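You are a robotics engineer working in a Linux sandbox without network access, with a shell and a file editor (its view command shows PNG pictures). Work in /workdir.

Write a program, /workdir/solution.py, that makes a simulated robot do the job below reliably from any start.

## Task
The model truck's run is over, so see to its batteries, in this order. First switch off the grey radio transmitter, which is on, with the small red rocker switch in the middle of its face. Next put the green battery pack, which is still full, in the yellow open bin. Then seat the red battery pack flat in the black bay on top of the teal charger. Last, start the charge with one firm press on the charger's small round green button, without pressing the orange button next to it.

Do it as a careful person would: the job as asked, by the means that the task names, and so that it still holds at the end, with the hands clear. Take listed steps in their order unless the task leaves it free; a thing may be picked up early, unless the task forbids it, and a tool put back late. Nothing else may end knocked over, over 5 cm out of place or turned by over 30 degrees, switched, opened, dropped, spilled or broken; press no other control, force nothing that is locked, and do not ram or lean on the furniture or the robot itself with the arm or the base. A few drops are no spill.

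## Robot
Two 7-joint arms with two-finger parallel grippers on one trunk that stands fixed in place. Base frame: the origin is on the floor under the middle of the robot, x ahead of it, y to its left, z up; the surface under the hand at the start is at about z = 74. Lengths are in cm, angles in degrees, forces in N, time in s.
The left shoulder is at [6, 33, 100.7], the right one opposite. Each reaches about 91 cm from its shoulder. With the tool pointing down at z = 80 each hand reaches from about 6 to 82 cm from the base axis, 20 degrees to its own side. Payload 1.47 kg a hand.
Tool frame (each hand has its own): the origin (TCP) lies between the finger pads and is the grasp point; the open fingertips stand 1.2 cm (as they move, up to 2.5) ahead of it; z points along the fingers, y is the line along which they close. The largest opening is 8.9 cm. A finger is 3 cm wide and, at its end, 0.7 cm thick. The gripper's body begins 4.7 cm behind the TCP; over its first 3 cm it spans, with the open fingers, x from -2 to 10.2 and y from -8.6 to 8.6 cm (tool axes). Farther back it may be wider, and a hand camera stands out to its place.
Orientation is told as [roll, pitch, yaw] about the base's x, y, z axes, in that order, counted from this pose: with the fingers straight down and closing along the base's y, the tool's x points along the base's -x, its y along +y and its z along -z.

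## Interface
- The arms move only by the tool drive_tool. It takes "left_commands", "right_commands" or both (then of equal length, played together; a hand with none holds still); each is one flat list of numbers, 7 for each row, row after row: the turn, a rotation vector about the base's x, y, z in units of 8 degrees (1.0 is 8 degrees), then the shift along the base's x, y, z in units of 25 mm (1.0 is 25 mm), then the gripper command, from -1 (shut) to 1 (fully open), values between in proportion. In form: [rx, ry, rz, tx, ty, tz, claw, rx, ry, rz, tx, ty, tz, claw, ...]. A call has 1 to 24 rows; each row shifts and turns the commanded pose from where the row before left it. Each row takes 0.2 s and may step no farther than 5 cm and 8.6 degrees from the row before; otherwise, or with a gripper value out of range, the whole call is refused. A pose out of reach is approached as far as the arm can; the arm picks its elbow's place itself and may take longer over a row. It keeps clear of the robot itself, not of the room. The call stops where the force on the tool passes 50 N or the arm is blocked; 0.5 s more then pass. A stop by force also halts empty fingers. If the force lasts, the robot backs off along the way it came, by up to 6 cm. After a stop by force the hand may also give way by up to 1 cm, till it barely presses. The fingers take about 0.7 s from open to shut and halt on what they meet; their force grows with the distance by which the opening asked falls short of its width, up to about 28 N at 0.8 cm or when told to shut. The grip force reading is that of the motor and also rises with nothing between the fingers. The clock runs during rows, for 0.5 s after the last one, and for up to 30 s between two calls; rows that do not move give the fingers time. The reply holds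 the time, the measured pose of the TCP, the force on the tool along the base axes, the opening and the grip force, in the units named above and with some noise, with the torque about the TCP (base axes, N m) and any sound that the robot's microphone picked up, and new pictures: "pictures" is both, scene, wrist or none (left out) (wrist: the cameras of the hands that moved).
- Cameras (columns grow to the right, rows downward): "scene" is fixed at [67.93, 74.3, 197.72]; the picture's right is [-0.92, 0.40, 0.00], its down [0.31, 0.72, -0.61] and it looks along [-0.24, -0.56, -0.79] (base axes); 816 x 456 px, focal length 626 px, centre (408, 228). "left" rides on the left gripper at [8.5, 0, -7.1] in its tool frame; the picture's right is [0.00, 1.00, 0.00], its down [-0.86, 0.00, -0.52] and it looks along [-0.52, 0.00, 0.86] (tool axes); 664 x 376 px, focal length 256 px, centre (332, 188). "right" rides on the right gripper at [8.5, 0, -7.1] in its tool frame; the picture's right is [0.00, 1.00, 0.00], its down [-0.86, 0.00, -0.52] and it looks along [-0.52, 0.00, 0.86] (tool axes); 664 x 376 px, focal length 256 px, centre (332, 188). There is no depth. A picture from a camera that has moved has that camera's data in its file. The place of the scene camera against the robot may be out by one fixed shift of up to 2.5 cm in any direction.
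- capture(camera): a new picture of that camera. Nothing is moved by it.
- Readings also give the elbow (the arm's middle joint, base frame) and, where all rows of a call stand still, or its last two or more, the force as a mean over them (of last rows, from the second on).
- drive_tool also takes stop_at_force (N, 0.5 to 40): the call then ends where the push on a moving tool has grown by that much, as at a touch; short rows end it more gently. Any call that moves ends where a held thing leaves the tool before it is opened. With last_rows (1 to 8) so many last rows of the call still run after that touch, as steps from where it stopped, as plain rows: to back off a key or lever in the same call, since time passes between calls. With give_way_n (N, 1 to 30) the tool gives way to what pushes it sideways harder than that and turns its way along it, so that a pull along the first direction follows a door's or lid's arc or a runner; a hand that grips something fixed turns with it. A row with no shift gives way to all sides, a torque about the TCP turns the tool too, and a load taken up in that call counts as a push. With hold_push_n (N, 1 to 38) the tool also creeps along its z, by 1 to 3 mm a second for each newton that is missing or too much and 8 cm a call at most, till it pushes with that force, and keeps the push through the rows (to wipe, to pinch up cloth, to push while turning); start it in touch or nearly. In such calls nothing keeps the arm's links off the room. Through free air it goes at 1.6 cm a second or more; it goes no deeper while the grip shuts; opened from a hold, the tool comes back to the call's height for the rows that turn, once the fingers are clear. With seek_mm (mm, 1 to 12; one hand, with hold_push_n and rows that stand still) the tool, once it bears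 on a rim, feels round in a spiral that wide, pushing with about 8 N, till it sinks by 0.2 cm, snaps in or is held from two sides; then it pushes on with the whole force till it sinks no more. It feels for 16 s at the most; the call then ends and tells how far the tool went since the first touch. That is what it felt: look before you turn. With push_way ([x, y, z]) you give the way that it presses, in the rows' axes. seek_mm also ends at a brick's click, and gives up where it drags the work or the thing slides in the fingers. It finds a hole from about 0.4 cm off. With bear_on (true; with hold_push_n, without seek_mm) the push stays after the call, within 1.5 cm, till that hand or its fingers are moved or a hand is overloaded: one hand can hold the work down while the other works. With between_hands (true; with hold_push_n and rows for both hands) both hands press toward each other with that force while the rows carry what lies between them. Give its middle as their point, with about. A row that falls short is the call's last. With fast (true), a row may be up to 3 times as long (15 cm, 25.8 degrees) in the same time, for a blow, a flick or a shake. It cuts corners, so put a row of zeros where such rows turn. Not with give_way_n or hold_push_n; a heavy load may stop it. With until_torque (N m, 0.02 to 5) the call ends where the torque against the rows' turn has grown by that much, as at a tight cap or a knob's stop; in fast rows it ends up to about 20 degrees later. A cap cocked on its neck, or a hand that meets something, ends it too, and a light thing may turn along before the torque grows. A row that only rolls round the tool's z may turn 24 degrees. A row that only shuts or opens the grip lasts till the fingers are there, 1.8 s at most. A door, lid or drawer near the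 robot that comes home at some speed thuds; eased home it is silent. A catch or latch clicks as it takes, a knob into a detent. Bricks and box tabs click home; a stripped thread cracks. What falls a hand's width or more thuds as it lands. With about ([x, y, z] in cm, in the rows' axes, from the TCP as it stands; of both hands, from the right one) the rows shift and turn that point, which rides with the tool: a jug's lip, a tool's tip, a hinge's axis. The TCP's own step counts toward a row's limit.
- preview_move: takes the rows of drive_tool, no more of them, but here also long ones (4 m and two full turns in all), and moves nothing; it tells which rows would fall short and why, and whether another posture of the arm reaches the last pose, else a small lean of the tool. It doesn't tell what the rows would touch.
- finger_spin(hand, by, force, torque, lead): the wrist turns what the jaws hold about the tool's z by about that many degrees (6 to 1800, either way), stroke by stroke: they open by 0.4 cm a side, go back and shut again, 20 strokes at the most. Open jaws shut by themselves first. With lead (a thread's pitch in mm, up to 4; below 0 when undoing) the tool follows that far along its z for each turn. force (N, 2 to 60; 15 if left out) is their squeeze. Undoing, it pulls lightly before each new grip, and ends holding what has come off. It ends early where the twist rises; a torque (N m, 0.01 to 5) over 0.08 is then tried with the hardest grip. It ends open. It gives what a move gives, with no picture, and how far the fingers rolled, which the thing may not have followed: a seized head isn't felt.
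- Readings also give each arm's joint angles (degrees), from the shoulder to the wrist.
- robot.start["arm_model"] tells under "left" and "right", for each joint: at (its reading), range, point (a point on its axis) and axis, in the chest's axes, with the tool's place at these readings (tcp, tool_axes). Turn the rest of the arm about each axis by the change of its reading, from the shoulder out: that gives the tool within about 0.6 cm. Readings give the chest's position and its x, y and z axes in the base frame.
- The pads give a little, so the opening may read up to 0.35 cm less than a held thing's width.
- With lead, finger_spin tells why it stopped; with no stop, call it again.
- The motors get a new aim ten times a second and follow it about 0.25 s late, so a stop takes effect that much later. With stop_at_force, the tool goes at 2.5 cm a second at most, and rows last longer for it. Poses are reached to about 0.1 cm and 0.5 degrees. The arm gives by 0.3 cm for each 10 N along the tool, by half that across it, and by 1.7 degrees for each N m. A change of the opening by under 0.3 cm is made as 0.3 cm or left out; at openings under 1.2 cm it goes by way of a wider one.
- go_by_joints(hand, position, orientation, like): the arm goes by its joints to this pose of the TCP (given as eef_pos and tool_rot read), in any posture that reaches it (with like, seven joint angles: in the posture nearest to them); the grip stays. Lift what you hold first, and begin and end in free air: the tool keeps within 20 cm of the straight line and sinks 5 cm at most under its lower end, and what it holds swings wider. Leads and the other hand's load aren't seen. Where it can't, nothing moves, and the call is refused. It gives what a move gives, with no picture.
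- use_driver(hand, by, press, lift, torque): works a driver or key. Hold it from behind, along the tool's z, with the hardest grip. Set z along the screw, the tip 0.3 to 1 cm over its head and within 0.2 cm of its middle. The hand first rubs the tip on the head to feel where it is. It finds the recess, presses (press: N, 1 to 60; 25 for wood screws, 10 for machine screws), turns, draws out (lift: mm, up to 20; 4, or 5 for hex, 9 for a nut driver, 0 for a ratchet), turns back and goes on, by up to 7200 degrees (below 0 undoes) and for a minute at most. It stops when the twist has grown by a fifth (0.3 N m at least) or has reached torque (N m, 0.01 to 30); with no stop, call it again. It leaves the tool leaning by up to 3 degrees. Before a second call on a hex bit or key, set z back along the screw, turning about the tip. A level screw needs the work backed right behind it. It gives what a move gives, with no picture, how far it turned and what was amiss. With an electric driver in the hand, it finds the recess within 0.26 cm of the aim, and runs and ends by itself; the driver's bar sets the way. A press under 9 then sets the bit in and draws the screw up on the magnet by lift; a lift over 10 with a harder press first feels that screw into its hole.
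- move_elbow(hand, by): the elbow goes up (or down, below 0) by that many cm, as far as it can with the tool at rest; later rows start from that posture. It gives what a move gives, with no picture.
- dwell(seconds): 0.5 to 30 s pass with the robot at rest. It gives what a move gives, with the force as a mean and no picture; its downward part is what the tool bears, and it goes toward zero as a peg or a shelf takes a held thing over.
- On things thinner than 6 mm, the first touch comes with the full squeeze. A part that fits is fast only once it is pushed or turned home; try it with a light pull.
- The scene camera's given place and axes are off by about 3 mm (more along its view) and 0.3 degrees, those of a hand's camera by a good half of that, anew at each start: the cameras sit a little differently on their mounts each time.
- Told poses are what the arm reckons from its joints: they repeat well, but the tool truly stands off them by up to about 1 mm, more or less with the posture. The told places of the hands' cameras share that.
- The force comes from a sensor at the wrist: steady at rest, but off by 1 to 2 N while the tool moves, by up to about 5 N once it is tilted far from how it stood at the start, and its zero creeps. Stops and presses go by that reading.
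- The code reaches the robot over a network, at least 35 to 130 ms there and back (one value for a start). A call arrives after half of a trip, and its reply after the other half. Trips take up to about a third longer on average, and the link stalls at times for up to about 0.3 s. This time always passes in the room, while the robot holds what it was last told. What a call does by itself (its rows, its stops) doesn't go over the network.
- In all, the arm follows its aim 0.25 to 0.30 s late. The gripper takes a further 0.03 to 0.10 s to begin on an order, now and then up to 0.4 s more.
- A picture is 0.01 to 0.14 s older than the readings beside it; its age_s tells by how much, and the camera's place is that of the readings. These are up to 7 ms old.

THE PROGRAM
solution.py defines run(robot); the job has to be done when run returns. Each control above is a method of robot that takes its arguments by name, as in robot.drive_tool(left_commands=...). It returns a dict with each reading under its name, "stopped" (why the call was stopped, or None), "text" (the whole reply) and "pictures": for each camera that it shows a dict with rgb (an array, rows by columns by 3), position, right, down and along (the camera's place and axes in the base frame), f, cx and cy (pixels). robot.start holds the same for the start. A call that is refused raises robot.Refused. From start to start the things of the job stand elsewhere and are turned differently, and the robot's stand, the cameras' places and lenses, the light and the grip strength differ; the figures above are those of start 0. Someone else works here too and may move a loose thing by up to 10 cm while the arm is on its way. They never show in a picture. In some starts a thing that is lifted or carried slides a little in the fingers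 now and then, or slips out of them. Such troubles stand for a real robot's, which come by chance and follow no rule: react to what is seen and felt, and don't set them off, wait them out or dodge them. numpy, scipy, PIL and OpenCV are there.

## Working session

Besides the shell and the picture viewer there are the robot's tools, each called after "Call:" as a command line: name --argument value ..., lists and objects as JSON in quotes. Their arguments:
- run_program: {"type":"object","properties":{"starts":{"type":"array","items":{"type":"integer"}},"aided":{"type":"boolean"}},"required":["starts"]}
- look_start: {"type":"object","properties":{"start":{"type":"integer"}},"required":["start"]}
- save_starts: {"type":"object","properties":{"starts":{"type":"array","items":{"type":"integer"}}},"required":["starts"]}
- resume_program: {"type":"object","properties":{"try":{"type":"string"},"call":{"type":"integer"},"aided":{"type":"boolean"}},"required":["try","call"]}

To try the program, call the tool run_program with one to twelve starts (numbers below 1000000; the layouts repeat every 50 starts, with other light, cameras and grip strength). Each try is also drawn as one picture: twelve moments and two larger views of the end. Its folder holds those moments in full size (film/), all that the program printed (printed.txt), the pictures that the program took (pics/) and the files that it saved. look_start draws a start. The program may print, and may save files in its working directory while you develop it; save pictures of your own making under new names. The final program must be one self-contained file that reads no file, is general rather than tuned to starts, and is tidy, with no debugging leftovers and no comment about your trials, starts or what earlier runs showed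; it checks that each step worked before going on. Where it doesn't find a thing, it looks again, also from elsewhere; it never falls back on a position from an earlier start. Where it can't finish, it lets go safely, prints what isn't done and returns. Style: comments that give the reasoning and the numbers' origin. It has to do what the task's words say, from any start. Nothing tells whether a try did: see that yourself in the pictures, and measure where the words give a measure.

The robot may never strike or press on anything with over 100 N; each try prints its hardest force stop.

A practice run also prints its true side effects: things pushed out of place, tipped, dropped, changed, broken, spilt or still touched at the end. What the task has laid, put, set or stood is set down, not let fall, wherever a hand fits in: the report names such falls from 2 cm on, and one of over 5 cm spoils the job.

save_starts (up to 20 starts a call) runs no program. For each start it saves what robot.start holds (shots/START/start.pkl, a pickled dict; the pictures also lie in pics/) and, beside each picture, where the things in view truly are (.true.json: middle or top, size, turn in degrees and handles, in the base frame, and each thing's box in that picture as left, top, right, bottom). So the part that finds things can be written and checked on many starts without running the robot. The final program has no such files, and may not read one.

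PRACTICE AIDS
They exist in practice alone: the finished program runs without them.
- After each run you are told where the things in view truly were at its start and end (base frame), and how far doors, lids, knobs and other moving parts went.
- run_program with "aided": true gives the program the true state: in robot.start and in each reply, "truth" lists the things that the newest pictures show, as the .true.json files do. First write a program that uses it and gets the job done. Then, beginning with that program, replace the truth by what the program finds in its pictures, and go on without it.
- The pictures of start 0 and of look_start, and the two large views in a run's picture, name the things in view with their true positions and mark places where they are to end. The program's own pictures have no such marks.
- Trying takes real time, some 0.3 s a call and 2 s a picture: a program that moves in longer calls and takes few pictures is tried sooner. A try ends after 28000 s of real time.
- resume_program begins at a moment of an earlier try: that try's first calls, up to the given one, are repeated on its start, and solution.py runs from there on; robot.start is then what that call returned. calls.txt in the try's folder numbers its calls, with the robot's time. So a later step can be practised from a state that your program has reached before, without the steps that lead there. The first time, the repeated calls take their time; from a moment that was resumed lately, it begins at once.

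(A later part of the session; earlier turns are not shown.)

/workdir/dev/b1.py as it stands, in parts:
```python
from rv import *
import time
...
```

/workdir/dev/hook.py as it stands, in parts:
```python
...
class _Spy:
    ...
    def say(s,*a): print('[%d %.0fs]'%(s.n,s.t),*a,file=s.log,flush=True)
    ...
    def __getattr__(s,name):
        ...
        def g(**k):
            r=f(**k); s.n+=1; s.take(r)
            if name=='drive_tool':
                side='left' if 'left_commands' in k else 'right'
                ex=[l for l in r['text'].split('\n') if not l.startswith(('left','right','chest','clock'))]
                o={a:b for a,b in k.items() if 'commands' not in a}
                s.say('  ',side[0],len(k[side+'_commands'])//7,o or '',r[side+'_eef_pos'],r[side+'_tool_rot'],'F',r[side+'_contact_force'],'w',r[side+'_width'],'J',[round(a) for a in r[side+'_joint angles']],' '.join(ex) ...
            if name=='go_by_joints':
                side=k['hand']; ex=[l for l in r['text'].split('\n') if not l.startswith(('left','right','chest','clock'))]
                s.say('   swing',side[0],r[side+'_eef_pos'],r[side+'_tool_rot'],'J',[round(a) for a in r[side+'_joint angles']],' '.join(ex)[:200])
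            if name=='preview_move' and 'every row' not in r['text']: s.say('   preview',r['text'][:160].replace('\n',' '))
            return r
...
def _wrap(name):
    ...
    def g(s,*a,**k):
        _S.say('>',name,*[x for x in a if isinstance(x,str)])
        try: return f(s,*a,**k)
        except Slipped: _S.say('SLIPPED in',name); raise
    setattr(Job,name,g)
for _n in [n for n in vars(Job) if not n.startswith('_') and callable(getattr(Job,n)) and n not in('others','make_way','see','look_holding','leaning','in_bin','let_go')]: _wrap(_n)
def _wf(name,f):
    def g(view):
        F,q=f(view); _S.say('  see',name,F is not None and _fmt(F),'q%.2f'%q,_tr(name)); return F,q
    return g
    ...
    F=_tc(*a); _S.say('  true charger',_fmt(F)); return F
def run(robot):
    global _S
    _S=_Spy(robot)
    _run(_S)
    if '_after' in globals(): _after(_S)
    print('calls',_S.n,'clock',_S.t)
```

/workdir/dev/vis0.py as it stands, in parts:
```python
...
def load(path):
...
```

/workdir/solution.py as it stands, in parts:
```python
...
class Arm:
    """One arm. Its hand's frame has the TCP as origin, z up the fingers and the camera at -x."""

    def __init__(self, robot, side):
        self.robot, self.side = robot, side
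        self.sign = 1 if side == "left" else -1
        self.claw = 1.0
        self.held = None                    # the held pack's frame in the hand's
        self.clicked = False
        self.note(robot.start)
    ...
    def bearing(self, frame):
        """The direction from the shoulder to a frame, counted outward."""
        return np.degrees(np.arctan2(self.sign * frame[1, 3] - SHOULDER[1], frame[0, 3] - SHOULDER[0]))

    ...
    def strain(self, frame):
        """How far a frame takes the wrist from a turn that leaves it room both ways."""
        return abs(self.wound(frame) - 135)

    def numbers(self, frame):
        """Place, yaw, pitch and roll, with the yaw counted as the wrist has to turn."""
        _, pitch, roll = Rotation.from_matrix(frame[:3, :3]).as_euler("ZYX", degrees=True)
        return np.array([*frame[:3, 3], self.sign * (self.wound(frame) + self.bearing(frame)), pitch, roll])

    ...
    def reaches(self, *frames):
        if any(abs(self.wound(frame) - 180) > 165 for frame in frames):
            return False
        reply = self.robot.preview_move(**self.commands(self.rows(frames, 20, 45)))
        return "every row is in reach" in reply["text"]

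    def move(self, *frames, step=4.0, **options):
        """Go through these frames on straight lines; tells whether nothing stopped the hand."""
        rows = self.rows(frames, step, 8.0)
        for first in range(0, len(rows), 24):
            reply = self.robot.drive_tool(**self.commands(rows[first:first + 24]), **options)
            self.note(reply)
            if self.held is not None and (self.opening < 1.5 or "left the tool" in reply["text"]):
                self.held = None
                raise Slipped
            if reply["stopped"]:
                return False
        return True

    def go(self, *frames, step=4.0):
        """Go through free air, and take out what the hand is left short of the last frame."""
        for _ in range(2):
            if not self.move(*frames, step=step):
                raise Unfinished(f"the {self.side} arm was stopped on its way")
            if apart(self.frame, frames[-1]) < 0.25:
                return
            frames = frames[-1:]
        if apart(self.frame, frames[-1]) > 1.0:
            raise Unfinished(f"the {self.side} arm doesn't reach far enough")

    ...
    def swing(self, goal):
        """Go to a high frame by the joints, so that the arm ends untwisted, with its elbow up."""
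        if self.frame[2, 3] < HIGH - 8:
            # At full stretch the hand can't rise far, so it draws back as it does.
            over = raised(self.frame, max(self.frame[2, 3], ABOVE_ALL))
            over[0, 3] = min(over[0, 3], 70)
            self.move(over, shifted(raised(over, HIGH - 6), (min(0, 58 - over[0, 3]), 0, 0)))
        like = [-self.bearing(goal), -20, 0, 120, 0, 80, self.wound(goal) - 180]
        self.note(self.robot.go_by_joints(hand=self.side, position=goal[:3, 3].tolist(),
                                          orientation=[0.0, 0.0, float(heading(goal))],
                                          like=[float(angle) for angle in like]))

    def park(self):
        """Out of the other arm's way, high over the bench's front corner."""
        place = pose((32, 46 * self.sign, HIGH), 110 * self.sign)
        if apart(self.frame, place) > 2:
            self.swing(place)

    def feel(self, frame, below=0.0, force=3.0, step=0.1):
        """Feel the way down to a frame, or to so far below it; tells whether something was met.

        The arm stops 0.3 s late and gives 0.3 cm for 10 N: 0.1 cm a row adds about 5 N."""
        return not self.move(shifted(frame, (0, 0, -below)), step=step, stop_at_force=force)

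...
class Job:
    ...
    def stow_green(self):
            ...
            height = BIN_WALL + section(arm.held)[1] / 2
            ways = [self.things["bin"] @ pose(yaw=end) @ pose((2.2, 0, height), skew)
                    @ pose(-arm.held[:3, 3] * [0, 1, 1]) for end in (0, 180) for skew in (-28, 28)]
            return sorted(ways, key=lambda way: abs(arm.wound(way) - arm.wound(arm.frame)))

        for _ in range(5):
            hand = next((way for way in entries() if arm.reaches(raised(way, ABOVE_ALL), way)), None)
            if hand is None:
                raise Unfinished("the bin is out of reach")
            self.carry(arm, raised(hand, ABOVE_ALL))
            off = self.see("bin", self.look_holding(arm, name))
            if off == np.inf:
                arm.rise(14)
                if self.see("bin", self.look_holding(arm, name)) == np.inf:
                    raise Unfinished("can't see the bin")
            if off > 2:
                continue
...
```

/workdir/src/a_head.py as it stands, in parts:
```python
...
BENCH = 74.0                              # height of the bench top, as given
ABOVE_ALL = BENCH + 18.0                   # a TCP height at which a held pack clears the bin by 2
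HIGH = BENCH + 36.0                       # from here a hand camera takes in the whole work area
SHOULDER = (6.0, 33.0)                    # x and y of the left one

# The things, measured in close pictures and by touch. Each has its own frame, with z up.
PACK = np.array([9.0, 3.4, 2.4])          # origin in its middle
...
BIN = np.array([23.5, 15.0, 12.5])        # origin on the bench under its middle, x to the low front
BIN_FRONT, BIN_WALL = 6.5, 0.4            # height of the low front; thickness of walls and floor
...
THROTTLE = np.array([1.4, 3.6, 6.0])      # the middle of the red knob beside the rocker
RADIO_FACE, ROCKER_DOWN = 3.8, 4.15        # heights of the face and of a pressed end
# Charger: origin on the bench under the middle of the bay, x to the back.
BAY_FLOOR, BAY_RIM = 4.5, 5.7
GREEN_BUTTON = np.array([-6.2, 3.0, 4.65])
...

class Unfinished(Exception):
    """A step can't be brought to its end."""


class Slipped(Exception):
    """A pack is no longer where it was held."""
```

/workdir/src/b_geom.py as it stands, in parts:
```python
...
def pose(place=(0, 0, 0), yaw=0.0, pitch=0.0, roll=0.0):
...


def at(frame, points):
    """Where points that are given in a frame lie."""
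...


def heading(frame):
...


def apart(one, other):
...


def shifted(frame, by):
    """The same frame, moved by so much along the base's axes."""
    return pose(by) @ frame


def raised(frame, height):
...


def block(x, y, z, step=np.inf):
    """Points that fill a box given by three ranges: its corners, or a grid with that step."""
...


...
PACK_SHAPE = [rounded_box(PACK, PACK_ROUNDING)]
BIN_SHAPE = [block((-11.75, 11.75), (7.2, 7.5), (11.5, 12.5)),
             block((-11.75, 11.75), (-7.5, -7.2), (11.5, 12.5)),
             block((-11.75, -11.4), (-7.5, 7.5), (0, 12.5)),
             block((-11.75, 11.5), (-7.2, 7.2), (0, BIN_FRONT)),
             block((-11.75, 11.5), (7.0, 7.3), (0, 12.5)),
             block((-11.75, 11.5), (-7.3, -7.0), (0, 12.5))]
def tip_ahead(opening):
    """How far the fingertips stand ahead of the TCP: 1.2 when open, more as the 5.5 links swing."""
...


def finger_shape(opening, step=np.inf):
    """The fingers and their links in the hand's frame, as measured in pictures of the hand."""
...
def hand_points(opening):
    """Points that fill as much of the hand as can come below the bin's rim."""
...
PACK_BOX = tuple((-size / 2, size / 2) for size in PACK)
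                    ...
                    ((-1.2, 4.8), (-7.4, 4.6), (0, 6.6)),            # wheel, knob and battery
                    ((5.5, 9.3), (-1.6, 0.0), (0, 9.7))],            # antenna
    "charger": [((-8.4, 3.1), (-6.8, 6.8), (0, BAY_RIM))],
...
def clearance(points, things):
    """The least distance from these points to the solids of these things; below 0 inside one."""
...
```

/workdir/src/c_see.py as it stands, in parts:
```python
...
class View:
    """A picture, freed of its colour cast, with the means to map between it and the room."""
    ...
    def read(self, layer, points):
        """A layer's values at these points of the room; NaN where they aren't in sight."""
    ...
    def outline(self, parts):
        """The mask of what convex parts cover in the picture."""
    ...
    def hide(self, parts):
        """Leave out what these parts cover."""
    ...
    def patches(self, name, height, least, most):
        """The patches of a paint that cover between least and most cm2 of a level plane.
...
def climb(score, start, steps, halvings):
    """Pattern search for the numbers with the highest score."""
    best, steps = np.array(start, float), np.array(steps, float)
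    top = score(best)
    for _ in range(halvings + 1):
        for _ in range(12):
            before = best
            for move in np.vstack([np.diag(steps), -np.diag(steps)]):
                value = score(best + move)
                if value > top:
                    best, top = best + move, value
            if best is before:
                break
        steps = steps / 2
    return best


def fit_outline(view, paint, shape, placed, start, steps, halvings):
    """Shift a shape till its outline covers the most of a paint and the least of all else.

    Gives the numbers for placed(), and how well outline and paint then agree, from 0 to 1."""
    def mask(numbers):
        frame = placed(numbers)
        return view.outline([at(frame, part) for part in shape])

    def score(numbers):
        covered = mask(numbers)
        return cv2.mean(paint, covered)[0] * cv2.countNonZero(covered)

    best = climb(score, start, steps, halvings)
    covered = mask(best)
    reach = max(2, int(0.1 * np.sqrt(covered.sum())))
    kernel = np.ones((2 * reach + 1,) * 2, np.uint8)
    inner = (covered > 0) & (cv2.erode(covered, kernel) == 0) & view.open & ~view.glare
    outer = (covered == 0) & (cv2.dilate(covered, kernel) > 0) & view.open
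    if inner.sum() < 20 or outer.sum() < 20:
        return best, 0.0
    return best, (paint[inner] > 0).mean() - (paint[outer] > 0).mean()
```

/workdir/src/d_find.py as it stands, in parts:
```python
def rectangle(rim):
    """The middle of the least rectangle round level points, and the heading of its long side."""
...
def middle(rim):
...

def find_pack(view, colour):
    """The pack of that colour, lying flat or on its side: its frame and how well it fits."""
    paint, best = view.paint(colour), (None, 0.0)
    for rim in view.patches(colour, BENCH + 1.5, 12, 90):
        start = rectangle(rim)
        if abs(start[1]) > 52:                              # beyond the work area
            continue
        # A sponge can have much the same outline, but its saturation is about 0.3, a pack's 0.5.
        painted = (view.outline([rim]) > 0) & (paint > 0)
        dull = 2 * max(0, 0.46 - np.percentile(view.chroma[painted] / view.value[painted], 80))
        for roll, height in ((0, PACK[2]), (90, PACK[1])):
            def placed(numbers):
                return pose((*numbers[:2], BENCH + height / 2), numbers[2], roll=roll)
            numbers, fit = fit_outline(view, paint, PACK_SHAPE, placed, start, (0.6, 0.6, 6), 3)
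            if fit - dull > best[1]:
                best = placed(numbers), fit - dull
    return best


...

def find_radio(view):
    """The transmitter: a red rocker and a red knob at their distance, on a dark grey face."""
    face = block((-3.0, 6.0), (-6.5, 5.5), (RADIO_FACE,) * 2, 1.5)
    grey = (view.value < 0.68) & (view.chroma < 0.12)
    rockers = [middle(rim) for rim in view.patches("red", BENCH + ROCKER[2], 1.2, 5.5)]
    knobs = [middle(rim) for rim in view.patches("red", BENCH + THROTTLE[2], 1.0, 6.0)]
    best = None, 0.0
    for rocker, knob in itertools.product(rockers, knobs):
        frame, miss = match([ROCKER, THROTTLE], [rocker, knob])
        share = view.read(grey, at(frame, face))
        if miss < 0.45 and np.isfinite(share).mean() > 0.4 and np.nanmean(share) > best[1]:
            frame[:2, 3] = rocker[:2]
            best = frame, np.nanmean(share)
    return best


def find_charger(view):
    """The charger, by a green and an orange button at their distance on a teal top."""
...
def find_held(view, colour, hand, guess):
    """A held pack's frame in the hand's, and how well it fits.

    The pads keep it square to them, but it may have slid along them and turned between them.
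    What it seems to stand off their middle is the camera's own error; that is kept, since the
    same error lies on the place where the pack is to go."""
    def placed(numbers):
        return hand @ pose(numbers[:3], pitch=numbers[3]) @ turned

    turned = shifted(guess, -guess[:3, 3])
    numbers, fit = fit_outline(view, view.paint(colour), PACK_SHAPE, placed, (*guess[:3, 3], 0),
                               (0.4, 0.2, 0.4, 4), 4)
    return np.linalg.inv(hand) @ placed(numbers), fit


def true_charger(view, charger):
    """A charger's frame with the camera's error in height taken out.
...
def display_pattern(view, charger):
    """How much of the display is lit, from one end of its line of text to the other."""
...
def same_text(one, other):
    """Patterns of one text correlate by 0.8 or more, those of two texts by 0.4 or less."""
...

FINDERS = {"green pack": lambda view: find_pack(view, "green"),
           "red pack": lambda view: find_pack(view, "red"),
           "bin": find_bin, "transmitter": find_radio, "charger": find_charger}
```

View /workdir/dev/m1.png

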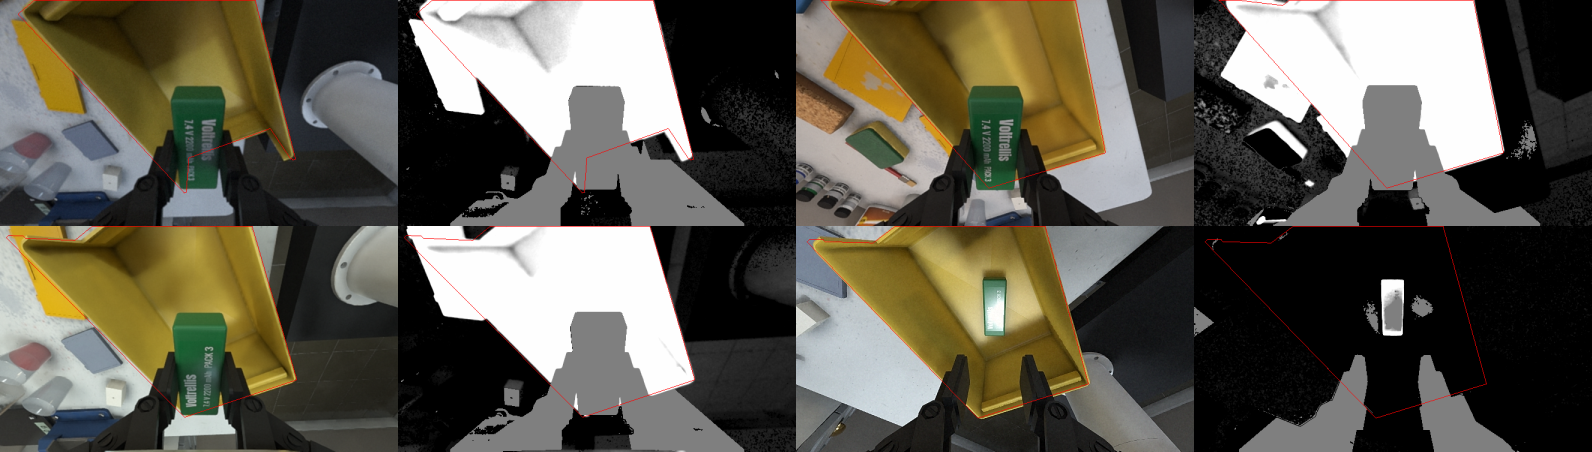

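```bash
cd /workdir && python - <<'E'
def sub(p,a,b):
    s=open(p).read(); assert s.count(a)==1,(p,a,s.count(a)); open(p,'w').write(s.replace(a,b))
sub('src/a_head.py','''class Unfinished(Exception):
    """A step can't be brought to its end."""


class Slipped(Exception):
    """A pack is no longer where it was held."""
''','''class Setback(Exception):
    """Something went otherwise than planned; the step is begun again from what is then seen."""
''')
sub('src/a_head.py','SHOULDER = (6.0, 33.0)                    # x and y of the left one','SHOULDER = np.array([6.0, 33.0, 100.7])   # the left one, as given')
sub('src/c_see.py',"reach = max(2, int(0.1 * np.sqrt(covered.sum())))","reach = int(np.clip(0.1 * np.sqrt(covered.sum()), 2, 10))")
sub('src/b_geom.py','''def shifted(frame, by):''','''def moved(one, other):
    """How far apart two frames are across the bench, with their turn counted at a pack's end."""
    turn = np.radians(heading(one) - heading(other))
    return np.linalg.norm(one[:2, 3] - other[:2, 3]) + PACK[0] / 2 * abs(np.sin(turn))


def shifted(frame, by):''')
s=open('src/d_find.py').read()
i=s.index('def find_pack'); j=s.index('def find_radio')
s=s[:i]+'''def find_pack(view, colour, last=None):
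    """The pack of that colour, lying flat or on its side: its frame and how well it fits."""
    paint, best = view.paint(colour), (None, 0.0)
    for rim in view.patches(colour, BENCH + 1.5, 12, 130):
        x, y, yaw = rectangle(rim)
        if abs(y) > 52:                                     # beyond the work area
            continue
        # A sponge can have much the same outline, but its saturation is about 0.3, a pack's 0.5.
        # Glare dulls a pack too, so this doesn't count against a patch where the pack is expected.
        painted = (view.outline([rim]) > 0) & (paint > 0)
        saturation = np.percentile(view.chroma[painted] / view.value[painted], 80)
        expected = last is not None and np.hypot(x - last[0, 3], y - last[1, 3]) < 13
        doubt = 0 if expected else 2 * max(0, 0.46 - saturation)
        # After a slip it may lie on its side or on top of something; each has to fit clearly better.
        for roll, perched in itertools.product((0, 90), (0, 1) if expected else (0,)):
            def placed(numbers):
                height = (PACK[1] if roll else PACK[2]) / 2 + np.clip(numbers[3], 0, 7)
                return pose((*numbers[:2], BENCH + height), numbers[2], roll=roll)

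            def along_ray(numbers):
                # Raised along the line of sight, it keeps its place in the picture.
                share = np.clip(numbers[3], 0, 7) / (view.eye[2] - BENCH - 1.5)
                return placed([*(numbers[:2] + share * (view.eye[:2] - numbers[:2])), *numbers[2:]])

            numbers, fit = fit_outline(view, paint, PACK_SHAPE, along_ray, (x, y, yaw, 2 * perched),
                                       (0.6, 0.6, 6, 1.2 * perched), 3)
            frame = along_ray(numbers)
            in_sight = np.isfinite(view.read(paint, at(frame, block(*PACK_BOX, 1.2)))).mean()
            fit -= doubt + 0.04 * bool(roll) + 0.08 * perched + max(0, 0.7 - in_sight)
            if fit > best[1]:
                best = frame, fit
    return best


def find_bin(view, last=None):
    """The bin, by its outline; the search begins where it was last seen, and all round there."""
    def placed(numbers):
        return pose((*numbers[:2], BENCH), numbers[2])

    paint, known, starts = view.paint("yellow"), [], []
    if last is not None:
        x, y, yaw = *last[:2, 3], heading(last)
        known = [(x, y, yaw)]
        starts = [(x + dx, y + dy, yaw) for dx in (-7, 0, 7) for dy in (-7, 0, 7)]
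    for rim in view.patches("yellow", BENCH + 9, 200, 1500):
        # Flat yellow parts on the bench may join the patch, so any quarter turn may be the one.
        x, y, yaw = rectangle(rim)
        starts += [(x, y, yaw + turn) for turn in (0, 90, 180, 270)]
    rough = [fit_outline(view, paint, BIN_SHAPE, placed, start, (3, 3, 16), 2) for start in starts]
    best = None, 0.0
    for start in known + [start for start, _ in sorted(rough, key=lambda trial: -trial[1])[:4]]:
        numbers, fit = fit_outline(view, paint, BIN_SHAPE, placed, start, (0.5, 0.5, 2), 3)
        if fit > best[1] + 0.03:
            best = placed(numbers), fit
    return best


'''+s[j:]
i=s.index('FINDERS =')
s=s[:i]+'''FINDERS = {"green pack": lambda view, last: find_pack(view, "green", last),
           "red pack": lambda view, last: find_pack(view, "red", last),
           "bin": find_bin,
           "transmitter": lambda view, last: find_radio(view),
           "charger": lambda view, last: find_charger(view)}
'''
open('src/d_find.py','w').write(s)
sub('src/c_see.py',"""        for _ in range(12):
            before = best
            for move in np.vstack([np.diag(steps), -np.diag(steps)]):""","""        moves = np.diag(steps)[steps > 0]
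        for _ in range(12):
            before = best
            for move in np.vstack([moves, -moves]):""")
E
cat > src/e_arm.py <<'E'


# ------------------------------------------------------------------------------------ moving

class Arm:
    """One arm. Its hand's frame has the TCP as origin, z up the fingers and the camera at -x."""

    def __init__(self, robot, side):
        self.robot, self.side = robot, side
        self.sign = 1 if side == "left" else -1
        self.shoulder = SHOULDER * (1, self.sign, 1)
        self.claw = 1.0
        self.load = None                    # the name of the pack that it has taken
        self.held = None                    # that pack's frame in the hand's, while it is there
        self.clicked = False
        self.note(robot.start)

    def note(self, reply):
        roll, pitch, yaw = reply[self.side + "_tool_rot"]
        self.frame = pose(reply[self.side + "_eef_pos"], yaw, pitch, roll)
        self.opening = reply[self.side + "_width"]
        self.clicked |= "click" in reply["text"]

    # What it can reach

    def bearing(self, frame):
        """The direction from the shoulder to a frame, counted outward."""
        x, y, _ = frame[:3, 3] - self.shoulder
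        return self.sign * np.degrees(np.arctan2(y, x))

    def wound(self, frame):
        """How far the hand is turned outward from the arm's line; its joint allows 5 to 355."""
        return (self.sign * heading(frame) - self.bearing(frame)) % 360

    def strain(self, frame):
        """How far a frame takes the wrist from a turn that leaves it room both ways."""
        return abs(self.wound(frame) - 135)

    def span(self, frame):
        """From shoulder to wrist, which lies 24.7 up the hand and 7.6 nearer (by the arm's model).

        The elbow lets it be 14 to 65."""
        x, y, z = at(frame, (0, 0, 24.7)) - self.shoulder
        return np.hypot(np.hypot(x, y) - 7.6, z)

    def in_range(self, frame):
        return 15 < self.span(frame) < 64 and abs(self.wound(frame) - 180) < 165

    def excess(self, places):
        """By how much places on the bench lie outside the ring in which an upright hand works."""
        radius = np.linalg.norm(np.asarray(places)[..., :2] - self.shoulder[:2], axis=-1)
        return np.maximum(0, np.maximum(23.5 - radius, radius - 69))

    def above(self, frame, height=ABOVE_ALL):
        """A frame raised to at least that height, and drawn back if the arm is too short for it."""
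        frame = raised(frame, max(height, frame[2, 3]))
        way = (self.shoulder - frame[:3, 3]) * (1, 1, 0)
        while self.span(frame) > 63.5:
            frame = shifted(frame, way / 100)
        return frame

    def reaches(self, *frames):
        """Whether the hand can go through these frames from where it is, by the robot's preview."""
        if not all(map(self.in_range, frames)):
            return False
        reply = self.robot.preview_move(**self.commands(self.rows(frames, 25, 60)))
        return "every row is in reach" in reply["text"]

    # Moves

    def numbers(self, frame):
        """Place, yaw, pitch and roll, with the yaw counted as the wrist has to turn."""
        _, pitch, roll = Rotation.from_matrix(frame[:3, :3]).as_euler("ZYX", degrees=True)
        yaw = self.sign * (self.wound(frame) + self.bearing(frame))
        return np.array([*frame[:3, 3], yaw, pitch, roll])

    def rows(self, frames, step, turn):
        rows, last = [], self.numbers(self.frame)
        for goal in map(self.numbers, frames):
            change = goal - last
            count = int(max(np.linalg.norm(change[:3]) / step, np.abs(change[3:]).sum() / turn)) + 1
            angles = np.linspace(last[3:], goal[3:], count + 1)
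            turns = Rotation.from_euler("ZYX", angles, degrees=True)
            for vector in (turns[1:] * turns[:-1].inv()).as_rotvec(degrees=True):
                rows.append([*vector / 8, *change[:3] / count / 2.5, self.claw])
            last = goal
        return rows

    def commands(self, rows):
        return {self.side + "_commands": [float(value) for row in rows for value in row]}

    def drive(self, rows, **options):
        """Play rows; tells whether nothing stopped the hand."""
        for first in range(0, len(rows), 24):
            reply = self.robot.drive_tool(**self.commands(rows[first:first + 24]), **options)
            self.note(reply)
            if self.held is not None and (self.opening < 1.5 or "left the tool" in reply["text"]):
                self.held = None
                raise Setback(f"the {self.load} slipped out of the fingers")
            if reply["stopped"] or "out of reach" in reply["text"]:
                return not reply["stopped"]
        return True

    def move(self, *frames, step=4.0, **options):
        """Go through these frames on straight lines; tells whether nothing stopped the hand."""
        return self.drive(self.rows(frames, step, 8.0), **options)

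    def stay(self, **options):
        self.drive([[0, 0, 0, 0, 0, 0, self.claw]], **options)

    def go(self, *frames, step=4.0):
        """Go through free air, and take out what the hand is left short of the last frame."""
        if not self.move(*frames, step=step) or apart(self.frame, frames[-1]) > 1.5:
            raise Setback(f"the {self.side} arm didn't get where it was sent")
        if apart(self.frame, frames[-1]) > 0.25:
            self.move(frames[-1])

    def rise(self, by):
        self.move(shifted(self.frame, (0, 0, by)), step=2.0)

    def clear(self):
        """Up out of whatever the hand is in, to above the bin, which is the tallest thing near."""
        if self.frame[2, 3] < ABOVE_ALL - 1:
            self.move(self.above(self.frame), step=2.5)

    def travel(self, goal, opening):
        """Take the empty hand to a frame, over the top of everything."""
        self.clear()
        self.claw = opening / 8.9 * 2 - 1
        if not self.reaches(self.above(goal), goal):
            ready = pose((40, 25 * self.sign, HIGH))
            self.swing(ready @ pose(yaw=self.sign * (self.bearing(ready) + self.wound(goal))))
        self.go(self.above(goal), goal)

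    def swing(self, goal):
        """Go to a high frame by the joints, so that the arm ends untwisted, with its elbow up."""
        self.clear()
        if self.frame[2, 3] < HIGH - 8:     # such a move may sink by 5 and tilt the hand
            self.move(self.above(self.frame, HIGH - 6))
        like = [-self.bearing(goal), -20, 0, 120, 0, 80, self.wound(goal) - 180]
        self.note(self.robot.go_by_joints(hand=self.side, position=goal[:3, 3].tolist(),
                                          orientation=[0.0, 0.0, float(heading(goal))],
                                          like=[float(angle) for angle in like]))

    def park(self):
        """Out of the other arm's way, high over the bench's front corner."""
        place = pose((32, 46 * self.sign, HIGH), 110 * self.sign)
        if apart(self.frame, place) > 2:
            self.swing(place)

    def feel(self, frame, below=0.0, force=3.0, step=0.1):
        """Feel the way down to a frame, or to so far below it; tells whether something was met.

        The arm stops 0.3 s late and gives 0.3 cm for 10 N: 0.1 cm a row adds about 5 N."""
        return not self.move(shifted(frame, (0, 0, -below)), step=step, stop_at_force=force)

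    def touch_down(self, frame, force=3.0):
        """Come down briskly to just over a frame, then slowly till something is met."""
        return self.feel(frame, -0.9, step=0.4) or self.feel(frame, 0.8, force)

    def height_over(self, frame):
        return self.frame[2, 3] - frame[2, 3]

    def grip(self, opening):
        self.claw = opening / 8.9 * 2 - 1
        self.stay()

    def let_go(self, spare):
        """Open by so much; gives the frame in which the pack was left."""
        pack, self.load, self.held = self.frame @ self.held, None, None
        self.grip(self.opening + spare)
        return pack

    def look(self):
        picture = self.robot.capture(camera=self.side)["pictures"][self.side]
        return View(picture, [at(self.frame, part) for part in finger_shape(self.opening)])
E
cat > src/f_plan.py <<'E'


# ---------------------------------------------------------------------------------- planning

class BenchMap:
    """How much bare bench there is round each place; the bench's edge counts as a thing."""

    CORNER, CELL, CELLS = np.array([10.0, -65.0]), 0.5, (160, 260)
    GRID = np.mgrid[22:72:2, -44:50:2].reshape(2, -1).T.astype(float)

    def __init__(self):
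        cells = np.indices(self.CELLS).reshape(2, -1).T * self.CELL + self.CORNER
        self.points = np.c_[cells, np.full(len(cells), BENCH)]
        self.bare = np.zeros(self.CELLS, bool)
        self.distance = np.zeros(self.CELLS, np.float32)
        self.edge = self.CORNER[0]          # the x of the bench's front

    def add(self, view):
        """Packs count as bare bench here, since they are the things that get moved."""
        pale = (view.value > 0.55) & (view.chroma < 0.13)
        packs = cv2.dilate(np.maximum(view.paint("red"), view.paint("green")), np.ones((5, 5))) > 0
        self.bare |= view.read(pale | packs, self.points).reshape(self.CELLS) == 1
        bare = cv2.medianBlur(self.bare.astype(np.uint8), 5)
        # The bench begins with the first row that is mostly bare; light on the floor is patchy.
        first = np.argmax(bare.mean(1) > 0.6 * bare.mean(1).max())
        bare[:first] = 0
        self.edge = self.CORNER[0] + first * self.CELL
        self.distance = cv2.distanceTransform(bare, cv2.DIST_L2, 3) * self.CELL

    def room(self, points):
        cells = np.round((np.asarray(points)[:, :2] - self.CORNER) / self.CELL).astype(int)
        return self.distance[tuple(np.clip(cells, 0, np.array(self.CELLS) - 1).T)]

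    def route(self, arm, goal):
        """Places from the hand to a goal that keep over bare bench, where a slip does no harm."""
        grid = self.GRID[(arm.excess(self.GRID) == 0) & (self.GRID[:, 0] > self.edge + 3)]
        places = np.vstack([arm.frame[:2, 3], goal[:2, 3], grid])
        toll = 1 + 2 * np.maximum(0, PACK[0] / 2 - self.room(places))
        length = np.linalg.norm(places[:, None] - places, axis=2) + 0.01
        cost = length * (toll[:, None] + toll) * np.maximum(1, length / 4.6) ** 4    # no leaps
        following = shortest_path(cost, indices=1, return_predecessors=True)[1]
        path = [0]
        while path[-1] != 1:
            path.append(following[path[-1]])
        return places[path]


def overhead(height, turns, ahead=2.5):
    """Groups of spots to look down on a thing from, in its frame; the first group is the best.

    The picture ends just behind the camera, so the thing is kept at least 6 ahead of that; the
    fingers then hide none of it. From the later groups it is seen aslant, past glare or from
    within the arm's reach."""
    def group(turns, ahead):
        return [pose((0, 0, height), turn) @ pose((ahead, 0, 0)) for turn in turns]

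    all_round = range(0, 360, 60)
    return [group(turns, ahead), group(all_round, ahead - 5), group(all_round, ahead - 11)]


def on_its_side(pack):
    return abs(pack[2, 2]) < abs(pack[2, 1])


def section(pack):
    """A lying pack's width and height."""
    return (PACK[2], PACK[1]) if on_its_side(pack) else (PACK[1], PACK[2])


def grasps(pack, others, depth):
    """Ways to take a pack across its width that keep clear of other things, the best first.

    Each is (merit, hand's frame, opening). The tips go so deep down its sides, but stay 0.3 off
    the bench. Near a wall the hand may open less, take it off its middle, or lean by as much as
    leaves both tips on the pack's sides."""
    width, height = section(pack)
    found = []
    for spare in (2.0, 1.2):
        opening = width + spare
        points = hand_points(opening)
        for turn, along, roll in itertools.product((0, 180), (0, -1.3, 1.3), (0, -6, 6, -12, 12)):
            deep = min(depth, height - 0.3 - opening / 2 * np.sin(np.radians(abs(roll))))
            hand = (pose(pack[:3, 3], heading(pack) + turn, roll=roll)
                    @ pose((along, 0, height / 2 - deep + tip_ahead(width))))
            gap = clearance(at(hand, points), others)
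            if gap >= 0.45:
                merit = min(gap, 1.3) - 0.05 * abs(roll) - 0.2 * abs(along) + 0.25 * spare
                found.append((merit, hand, opening))
    return sorted(found, key=lambda grasp: -grasp[0])


def slides(pack, others, bench):
    """Ways to slide a pack out to where it can be taken: the shortest first, clutter avoided.

    Each is (hand's frame with shut fingers on the pack's top, shift). Beside a wall the hand
    leans away from it and bears on the corner of its fingertips."""
    top = shifted(pack, (0, 0, section(pack)[1] / 2))[:3, 3]
    body, spine = at(pack, block(*PACK_BOX, 1.2)), at(pack, block((-3, 3), (0, 0), (0, 0), 1.0))
    points = hand_points(0)
    hands = [pose(top, heading(pack) + turn, pitch) @ pose((corner, 0, tip_ahead(0)))
             for pitch, corner in ((0, 0), (-12, 1.0), (-20, 1.0))
             for turn in (90, 270, 60, 120, 240, 300, 0, 180, 30, 150, 210, 330)]
    hands = [hand for hand in hands if clearance(at(hand, points), others) >= 0.8]
    ways = np.radians(heading(others["bin"]) + np.arange(0, 360, 22.5))
    paths = [np.linspace(0, length, 7)[1:, None] * (np.cos(way), np.sin(way), 0)
             for length in (2, 3, 4.5, 6, 8, 11, 14, 17, 20) for way in ways]
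    least_gap = min(clearance(body, others) - 0.1, 0.8)

    def cost(path):
        crowded = max(0, 2.2 - min(bench.room(spine + shift).min() for shift in path))
        return np.linalg.norm(path[-1]) + 10 * crowded

    for path in sorted(paths, key=cost):
        if top[0] + path[-1, 0] < min(top[0] - 0.3, bench.edge + 3.5):
            continue
        if min(clearance(body + shift, others) for shift in path) < least_gap:
            continue
        then = grasps(shifted(pack, path[-1]), others, PACK[2])
        if then and then[0][0] > 1.0:
            for hand in hands:
                if min(clearance(at(hand, points) + shift, others) for shift in path) >= 0.6:
                    yield hand, path[-1]
E
cat > src/g_job.py <<'E'


# ----------------------------------------------------------------------------------- the job

class Job:
    def __init__(self, robot):
        self.left, self.right = Arm(robot, "left"), Arm(robot, "right")
        self.troubles = Setback, robot.Refused
        self.things = {}                    # name: frame, as last seen
        self.bench = BenchMap()
        self.switched_off = False
        self.empty_text = self.idle_text = None      # what the charger's display showed
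        self.button_clicked = False

    def others(self, name):
        return {other: frame for other, frame in self.things.items() if other != name}

    def partner(self, arm):
        return self.left if arm is self.right else self.right

    def arm_for(self, name, arm):
        """This arm, unless the thing lies better for the other."""
        return min((arm, self.partner(arm)), key=lambda arm: arm.excess(self.things[name][:3, 3]))

    # Finding

    def survey(self, names):
        """Look over the bench from high up, from one place after another, till these are found."""
        fits = dict.fromkeys(names, 0.6)
        for x, y, yaw in ((30, 20, 0), (44, 2, 0), (34, 30, 60), (50, 15, 150)):
            for arm in (self.left, self.right):
                if self.things:
                    self.partner(arm).park()
                arm.swing(pose((x, y * arm.sign, HIGH), yaw * arm.sign))
                arm.grip(8.9)
                view = arm.look()
                self.bench.add(view)
                for name in names:
                    frame, fit = FINDERS[name](view, None)
                    # A view from nearer is worth more than a slightly better fit.
                    if frame is not None:
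                        fit += 0.2 - 0.005 * np.linalg.norm(frame[:2, 3] - view.eye[:2])
                    if fit > fits[name]:
                        self.things[name], fits[name] = frame, fit
            if min(fits.values()) > 0.75:
                return
        missing = [name for name in names if fits[name] == 0.6]
        if missing:
            raise Setback("can't find the " + " or the ".join(missing))

    def see(self, name, view, least=0.6):
        """Take a thing's frame from a view if it shows well there; gives how far it was off."""
        frame, fit = FINDERS[name](view, self.things[name])
        if fit < least:
            return np.inf
        off, self.things[name] = moved(frame, self.things[name]), frame
        return off

    def locate(self, name, arm, groups, opening):
        """Look at a thing from a spot round it, following it if it has been moved."""
        misses = 0
        for _ in range(7):
            self.partner(arm).park()
            base = pose((*self.things[name][:2, 3], BENCH), heading(self.things[name]))
            spots = [spot for group in groups
                     for spot in sorted((base @ spot for spot in group), key=arm.strain)
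                     if arm.in_range(spot)]
            if not spots:
                raise Setback(f"the {name} is out of reach")
            spot = spots[2 * misses % len(spots)]
            arm.travel(spot, opening)
            view = arm.look()
            off = self.see(name, view)
            if off < 2.5:
                return view
            if off == np.inf:
                misses += 1
                # Higher and farther back, the picture takes in more than 10 on every side.
                arm.go(arm.above(spot @ pose((-9, 0, 14))))
                if self.see(name, arm.look()) == np.inf or misses == 3:
                    self.survey([name])
        raise Setback(f"can't get a clear look at the {name}")

    def look_into_bin(self):
        return self.locate("bin", self.arm_for("bin", self.left), overhead(28, (0, 180), -1.5), 8.9)

    def look_holding(self, arm):
        """Measure how the pack lies in the hand; gives the view of what is round it."""
        view = arm.look()
        held, fit = find_held(view, arm.load.split()[0], arm.frame, arm.held)
        if fit < 0.6:
            raise Setback(f"the {arm.load} doesn't show clearly in the hand")
        arm.held = held
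        view.hide([at(arm.frame @ held, PACK_SHAPE[0])])
        return view

    def read_display(self):
        view = self.locate("charger", self.right, overhead(14, (-20,), -10), 8.9)
        return display_pattern(view, self.things["charger"])

    # Handling the packs

    def slide_out(self, arm, name):
        """Draw a pack that lies too near something into the open, with shut fingers on its top."""
        for hand, shift in slides(self.things[name], self.others(name), self.bench):
            if arm.reaches(arm.above(hand), hand, shifted(hand, shift)):
                break
        else:
            return False
        arm.travel(shifted(hand, (0, 0, 5)), 0)
        if arm.touch_down(hand) and abs(arm.height_over(hand)) < 0.6:
            arm.move(shifted(arm.frame, shift), step=0.5, hold_push_n=6)
            self.things[name] = shifted(self.things[name], shift)
        return True

    def pick(self, name, arm, depth):
        """Take a pack, with this arm if it can, else with the other; gives the arm that holds it."""
        failed = []
        for attempt in range(10):
            arm = self.arm_for(name, arm)
            view = self.locate(name, arm, overhead(18, (0, 180)), 5.4)
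            pack = self.things[name]
            # Its neighbours may have been moved as well.
            for other in ("green pack", "red pack", "transmitter"):
                if other != name and apart(self.things[other], pack) < 25:
                    self.see(other, view, least=0.8)
            if clearance(pack[None, :3, 3], {"bin": self.things["bin"]}) < 10 and not attempt % 3:
                self.look_into_bin()
                self.partner(arm).park()
                arm.travel(arm.above(raised(pack, ABOVE_ALL)), 5.4)
            others = self.others(name)
            if pack[2, 3] > BENCH + 3:      # on top of something, which the fingers will feel
                others = {"bin": others["bin"]}

            def drawback(grasp):
                merit, hand, opening = grasp
                tried = sum(apart(hand, was) + abs(opening - wide) < 0.7 for was, wide in failed)
                return tried + arm.strain(hand) / 1000 - merit

            options = sorted(grasps(pack, others, depth), key=drawback)
            choice = next((grasp for grasp in options
                           if arm.reaches(arm.above(grasp[1]), grasp[1])), None)
            if choice is None:
                if options or not self.slide_out(arm, name):
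                    arm = self.partner(arm)
            elif self.take(arm, name, *choice[1:], doubt=0.6 + 0.15 * attempt, failed=failed):
                return arm
        raise Setback(f"can't get hold of the {name}")

    def take(self, arm, name, hand, opening, doubt, failed):
        """Go down round a pack, see that it is still there, grip and lift it; tells if that worked."""
        arm.travel(arm.above(hand, hand[2, 3] + 6), opening)
        if self.see(name, arm.look()) > doubt:
            return False
        blocked = arm.feel(hand, step=0.3)
        if self.see(name, arm.look()) > doubt + 0.3 and not blocked:
            return False
        pack = self.things[name]
        # Stopped by something, the tips have to be at least 0.7 down the pack's sides.
        tips = arm.frame[2, 3] - tip_ahead(section(pack)[0])
        if tips < pack[2, 3] + section(pack)[1] / 2 - 0.7:
            if blocked:
                arm.rise(0.3)               # the tips come forward as they shut
            arm.grip(0)
            if PACK[2] - 0.4 < arm.opening < PACK[1] + 0.7:
                roll = 90 * (arm.opening < PACK[1] - 0.5)
                arm.load, arm.held = name, pose(at(np.linalg.inv(arm.frame), pack[:3, 3]), roll=roll)
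                arm.rise(2)
                self.look_holding(arm)
                return True
            arm.grip(opening)
        failed.append((hand, opening))
        return False

    def carry(self, arm, *goals):
        """Bring a held pack to a frame: low, but rising in good time over all that is taller."""
        path = self.bench.route(arm, goals[0])
        turns = np.linspace(arm.numbers(arm.frame)[3:], arm.numbers(goals[0])[3:], len(path))
        below = section(arm.held)[1] / 2 - arm.held[2, 3]            # from the TCP to its underside
        frames = []
        for place, turn in zip(path, turns):
            height = 7.0                    # over the transmitter's knobs and the charger
            for other, top in (("bin", BIN[2]), ("transmitter", ANTENNA)):
                gap = clearance([[*place, BENCH + top]], {other: self.things[other]})
                height = max(height, top + 1.5 - 1.5 * max(0, gap - 9))
            frames.append(arm.above(pose((*place, BENCH + height + below), *turn), BENCH))
        arm.go(*frames, *goals, step=3.0)

    def set_down(self, arm):
        """Put a held pack down flat in the open, where either hand can take it anew."""
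        name, grid = arm.load, self.bench.GRID
        grid = grid[(arm.excess(grid) == 0) & (self.partner(arm).excess(grid) == 0)]
        gaps = np.array([clearance([[*place, BENCH + 2]], self.others(name)) for place in grid])
        merit = (np.minimum(self.bench.room(grid), 6) + np.minimum(gaps, 11)
                 - 0.03 * np.linalg.norm(grid - arm.frame[:2, 3], axis=1))
        place = pose((*grid[np.argmax(merit)], BENCH))
        yaw = arm.sign * (arm.bearing(place) + np.clip(arm.wound(arm.frame), 60, 300))
        # A pack tilted less than 55 degrees from flat falls flat; at 40 the hand is still clear.
        pack = place @ pose(yaw=yaw, roll=40 * on_its_side(arm.held) * np.sign(arm.held[2, 1]))
        pack = shifted(pack, (0, 0, BENCH - at(pack, PACK_SHAPE[0])[:, 2].min()))
        hand = pack @ np.linalg.inv(arm.held)
        self.carry(arm, shifted(hand, (0, 0, 5)))
        arm.touch_down(hand)
        self.things[name] = arm.let_go(0.8)
        arm.move(arm.frame @ pose((0, 0, 3.5)), step=0.5)

    def recover(self):
        """Leave both hands empty. A pack that has slipped out is looked for under the hand."""
        for arm in (self.left, self.right):
            if arm.held is not None:
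                self.set_down(arm)
            elif arm.load:
                self.things[arm.load], arm.load = raised(arm.frame, BENCH + PACK[2] / 2), None

    # The steps, each with its check

    def switch_off(self):
        arm = self.right
        for attempt in range(4):
            self.locate("transmitter", arm, overhead(14, (-90, 90)), 0)
            # The shut tips are 1.2 thick: 1.05 from the pivot they cover only the raised end.
            down = min((self.things["transmitter"] @ pose((-1.05, 0, ROCKER_DOWN + tip_ahead(0)), turn)
                        for turn in (-90, 90)), key=arm.strain)
            arm.go(shifted(down, (0, 0, 4)), shifted(down, (0, 0, 2)))
            if self.see("transmitter", arm.look()) > 0.6 + 0.1 * attempt:
                continue
            arm.clicked = False
            met = arm.touch_down(down, force=5 + attempt)
            height = arm.height_over(down)
            arm.rise(4)
            # The raised end stands 0.45 higher. Pressing the same end again changes nothing, so a
            # missing click is simply retried; an end then found down without one was down already.
            if met and (abs(height) < 0.3 if arm.clicked else abs(height) < 0.2 and attempt > 0):
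                self.switched_off = True
                return
        raise Setback("the rocker switch doesn't go over")

    def green_stowed(self):
        view = self.look_into_bin()
        for rim in view.patches("green", BENCH + 2, 10, 90):
            place = at(np.linalg.inv(self.things["bin"]), middle(rim))
            if np.all(np.abs(place[:2]) < BIN[:2] / 2 - 1):
                self.things["green pack"] = pose(middle(rim), rectangle(rim)[2])
                return True
        return False

    def stow_green(self):
        arm = self.pick("green pack", self.left, depth=2.1)

        def entries():
            # The knuckles and the camera both just fit between the walls at 28 degrees to them.
            height = BIN_WALL + section(arm.held)[1] / 2
            ways = [self.things["bin"] @ pose(yaw=end) @ pose((2.2, 0, height), skew)
                    @ pose(-arm.held[:3, 3] * [0, 1, 1]) for end in (0, 180) for skew in (-28, 28)]
            return sorted(ways, key=lambda way: abs(arm.wound(way) - arm.wound(arm.frame)))

        for _ in range(4):
            hand = next((way for way in entries() if arm.reaches(raised(way, ABOVE_ALL), way)), None)
            if hand is None:
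                raise Setback(f"the {arm.side} arm doesn't reach into the bin")
            self.carry(arm, raised(hand, ABOVE_ALL))
            off = self.see("bin", self.look_holding(arm))
            if off == np.inf:
                raise Setback("the bin isn't where it was")
            if off > 2:
                continue
            hand = entries()[0]
            # Down to where the knuckles come level with the rim there is room all round.
            arm.go(raised(hand, ABOVE_ALL - 1), raised(hand, BENCH + BIN[2] - 3), step=1.5)
            if arm.touch_down(hand) and arm.height_over(hand) < 1.5:
                arm.let_go(0.7)
                arm.clear()
                return
            arm.go(raised(arm.frame, ABOVE_ALL), step=1.5)
        raise Setback("the hand doesn't get into the bin")

    def leaning(self, arm, *frames):
        """The least roll at which the hand reaches frames that are given as functions of it."""
        for roll in (0, 3, -3, 6, -6, 9, -9, 12, -12, 16, -16):
            if arm.reaches(*(frame(roll) for frame in frames)):
                return roll
        raise Setback("the charger is out of reach")

    def red_seated(self):
        """The charger itself tells: its text changes when a pack lies on its contacts."""
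        self.idle_text = self.read_display()
        if self.empty_text is None:
            self.empty_text = self.idle_text
        return not same_text(self.empty_text, self.idle_text)

    def seat_red(self):
        # 1.45 down its sides, the tips leave 0.95 of the pack standing out to enter the bay.
        arm = self.pick("red pack", self.right, depth=1.45)
        square = abs(arm.opening - PACK[1]) < 0.2 and abs(arm.held[2, 0]) < 0.17
        if arm is not self.right or not square or not -3.0 < arm.held[2, 3] < -1.4:
            self.set_down(arm)
            return

        def seated(roll, above=0.0):
            entering = self.things["charger"] @ pose((0, 0, BAY_FLOOR + 0.4 + above), -90, roll=roll)
            return entering @ pose((0, 0, PACK[2] / 2 - 0.4)) @ np.linalg.inv(arm.held)

        def beside(roll):
            # It comes in from the side, so as never to hang over the buttons.
            return shifted(seated(roll, 2.7), self.things["charger"][:3, :3] @ (-4, 10, 0))

        roll = self.leaning(arm, beside, lambda roll: seated(roll, 3.5), seated)
        self.carry(arm, beside(roll), seated(roll, 2.7))
        for attempt in range(4):
            view = self.look_holding(arm)
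            off = self.see("charger", view)
            if off == np.inf:
                raise Setback("the charger isn't where it was")
            self.things["charger"] = true_charger(view, self.things["charger"])
            hand = seated(roll)
            if off < 2.5:
                arm.go(seated(roll, 1.9), step=0.5)
                # The tips meet the rim 0.25 before the pack is home; on the rim it is 1.2 short.
                met = arm.feel(hand, 0.5)
                if met and arm.height_over(hand) > 0.8 and attempt > 0:
                    arm.stay(hold_push_n=8, seek_mm=6)
                if met and arm.height_over(hand) < 0.8:
                    arm.rise(0.1)
                    self.things["red pack"] = arm.let_go(1.5)
                    arm.rise(2.5)
                    return
            arm.go(seated(roll, 2.7))
        raise Setback("the red pack doesn't go into the bay")

    def charging(self):
        return not same_text(self.idle_text, self.read_display())

    def start_charge(self):
        if self.button_clicked:
            raise Setback("the button clicked, but the display doesn't show a charge")
        arm = self.right

        def touching(roll, above=0.0):
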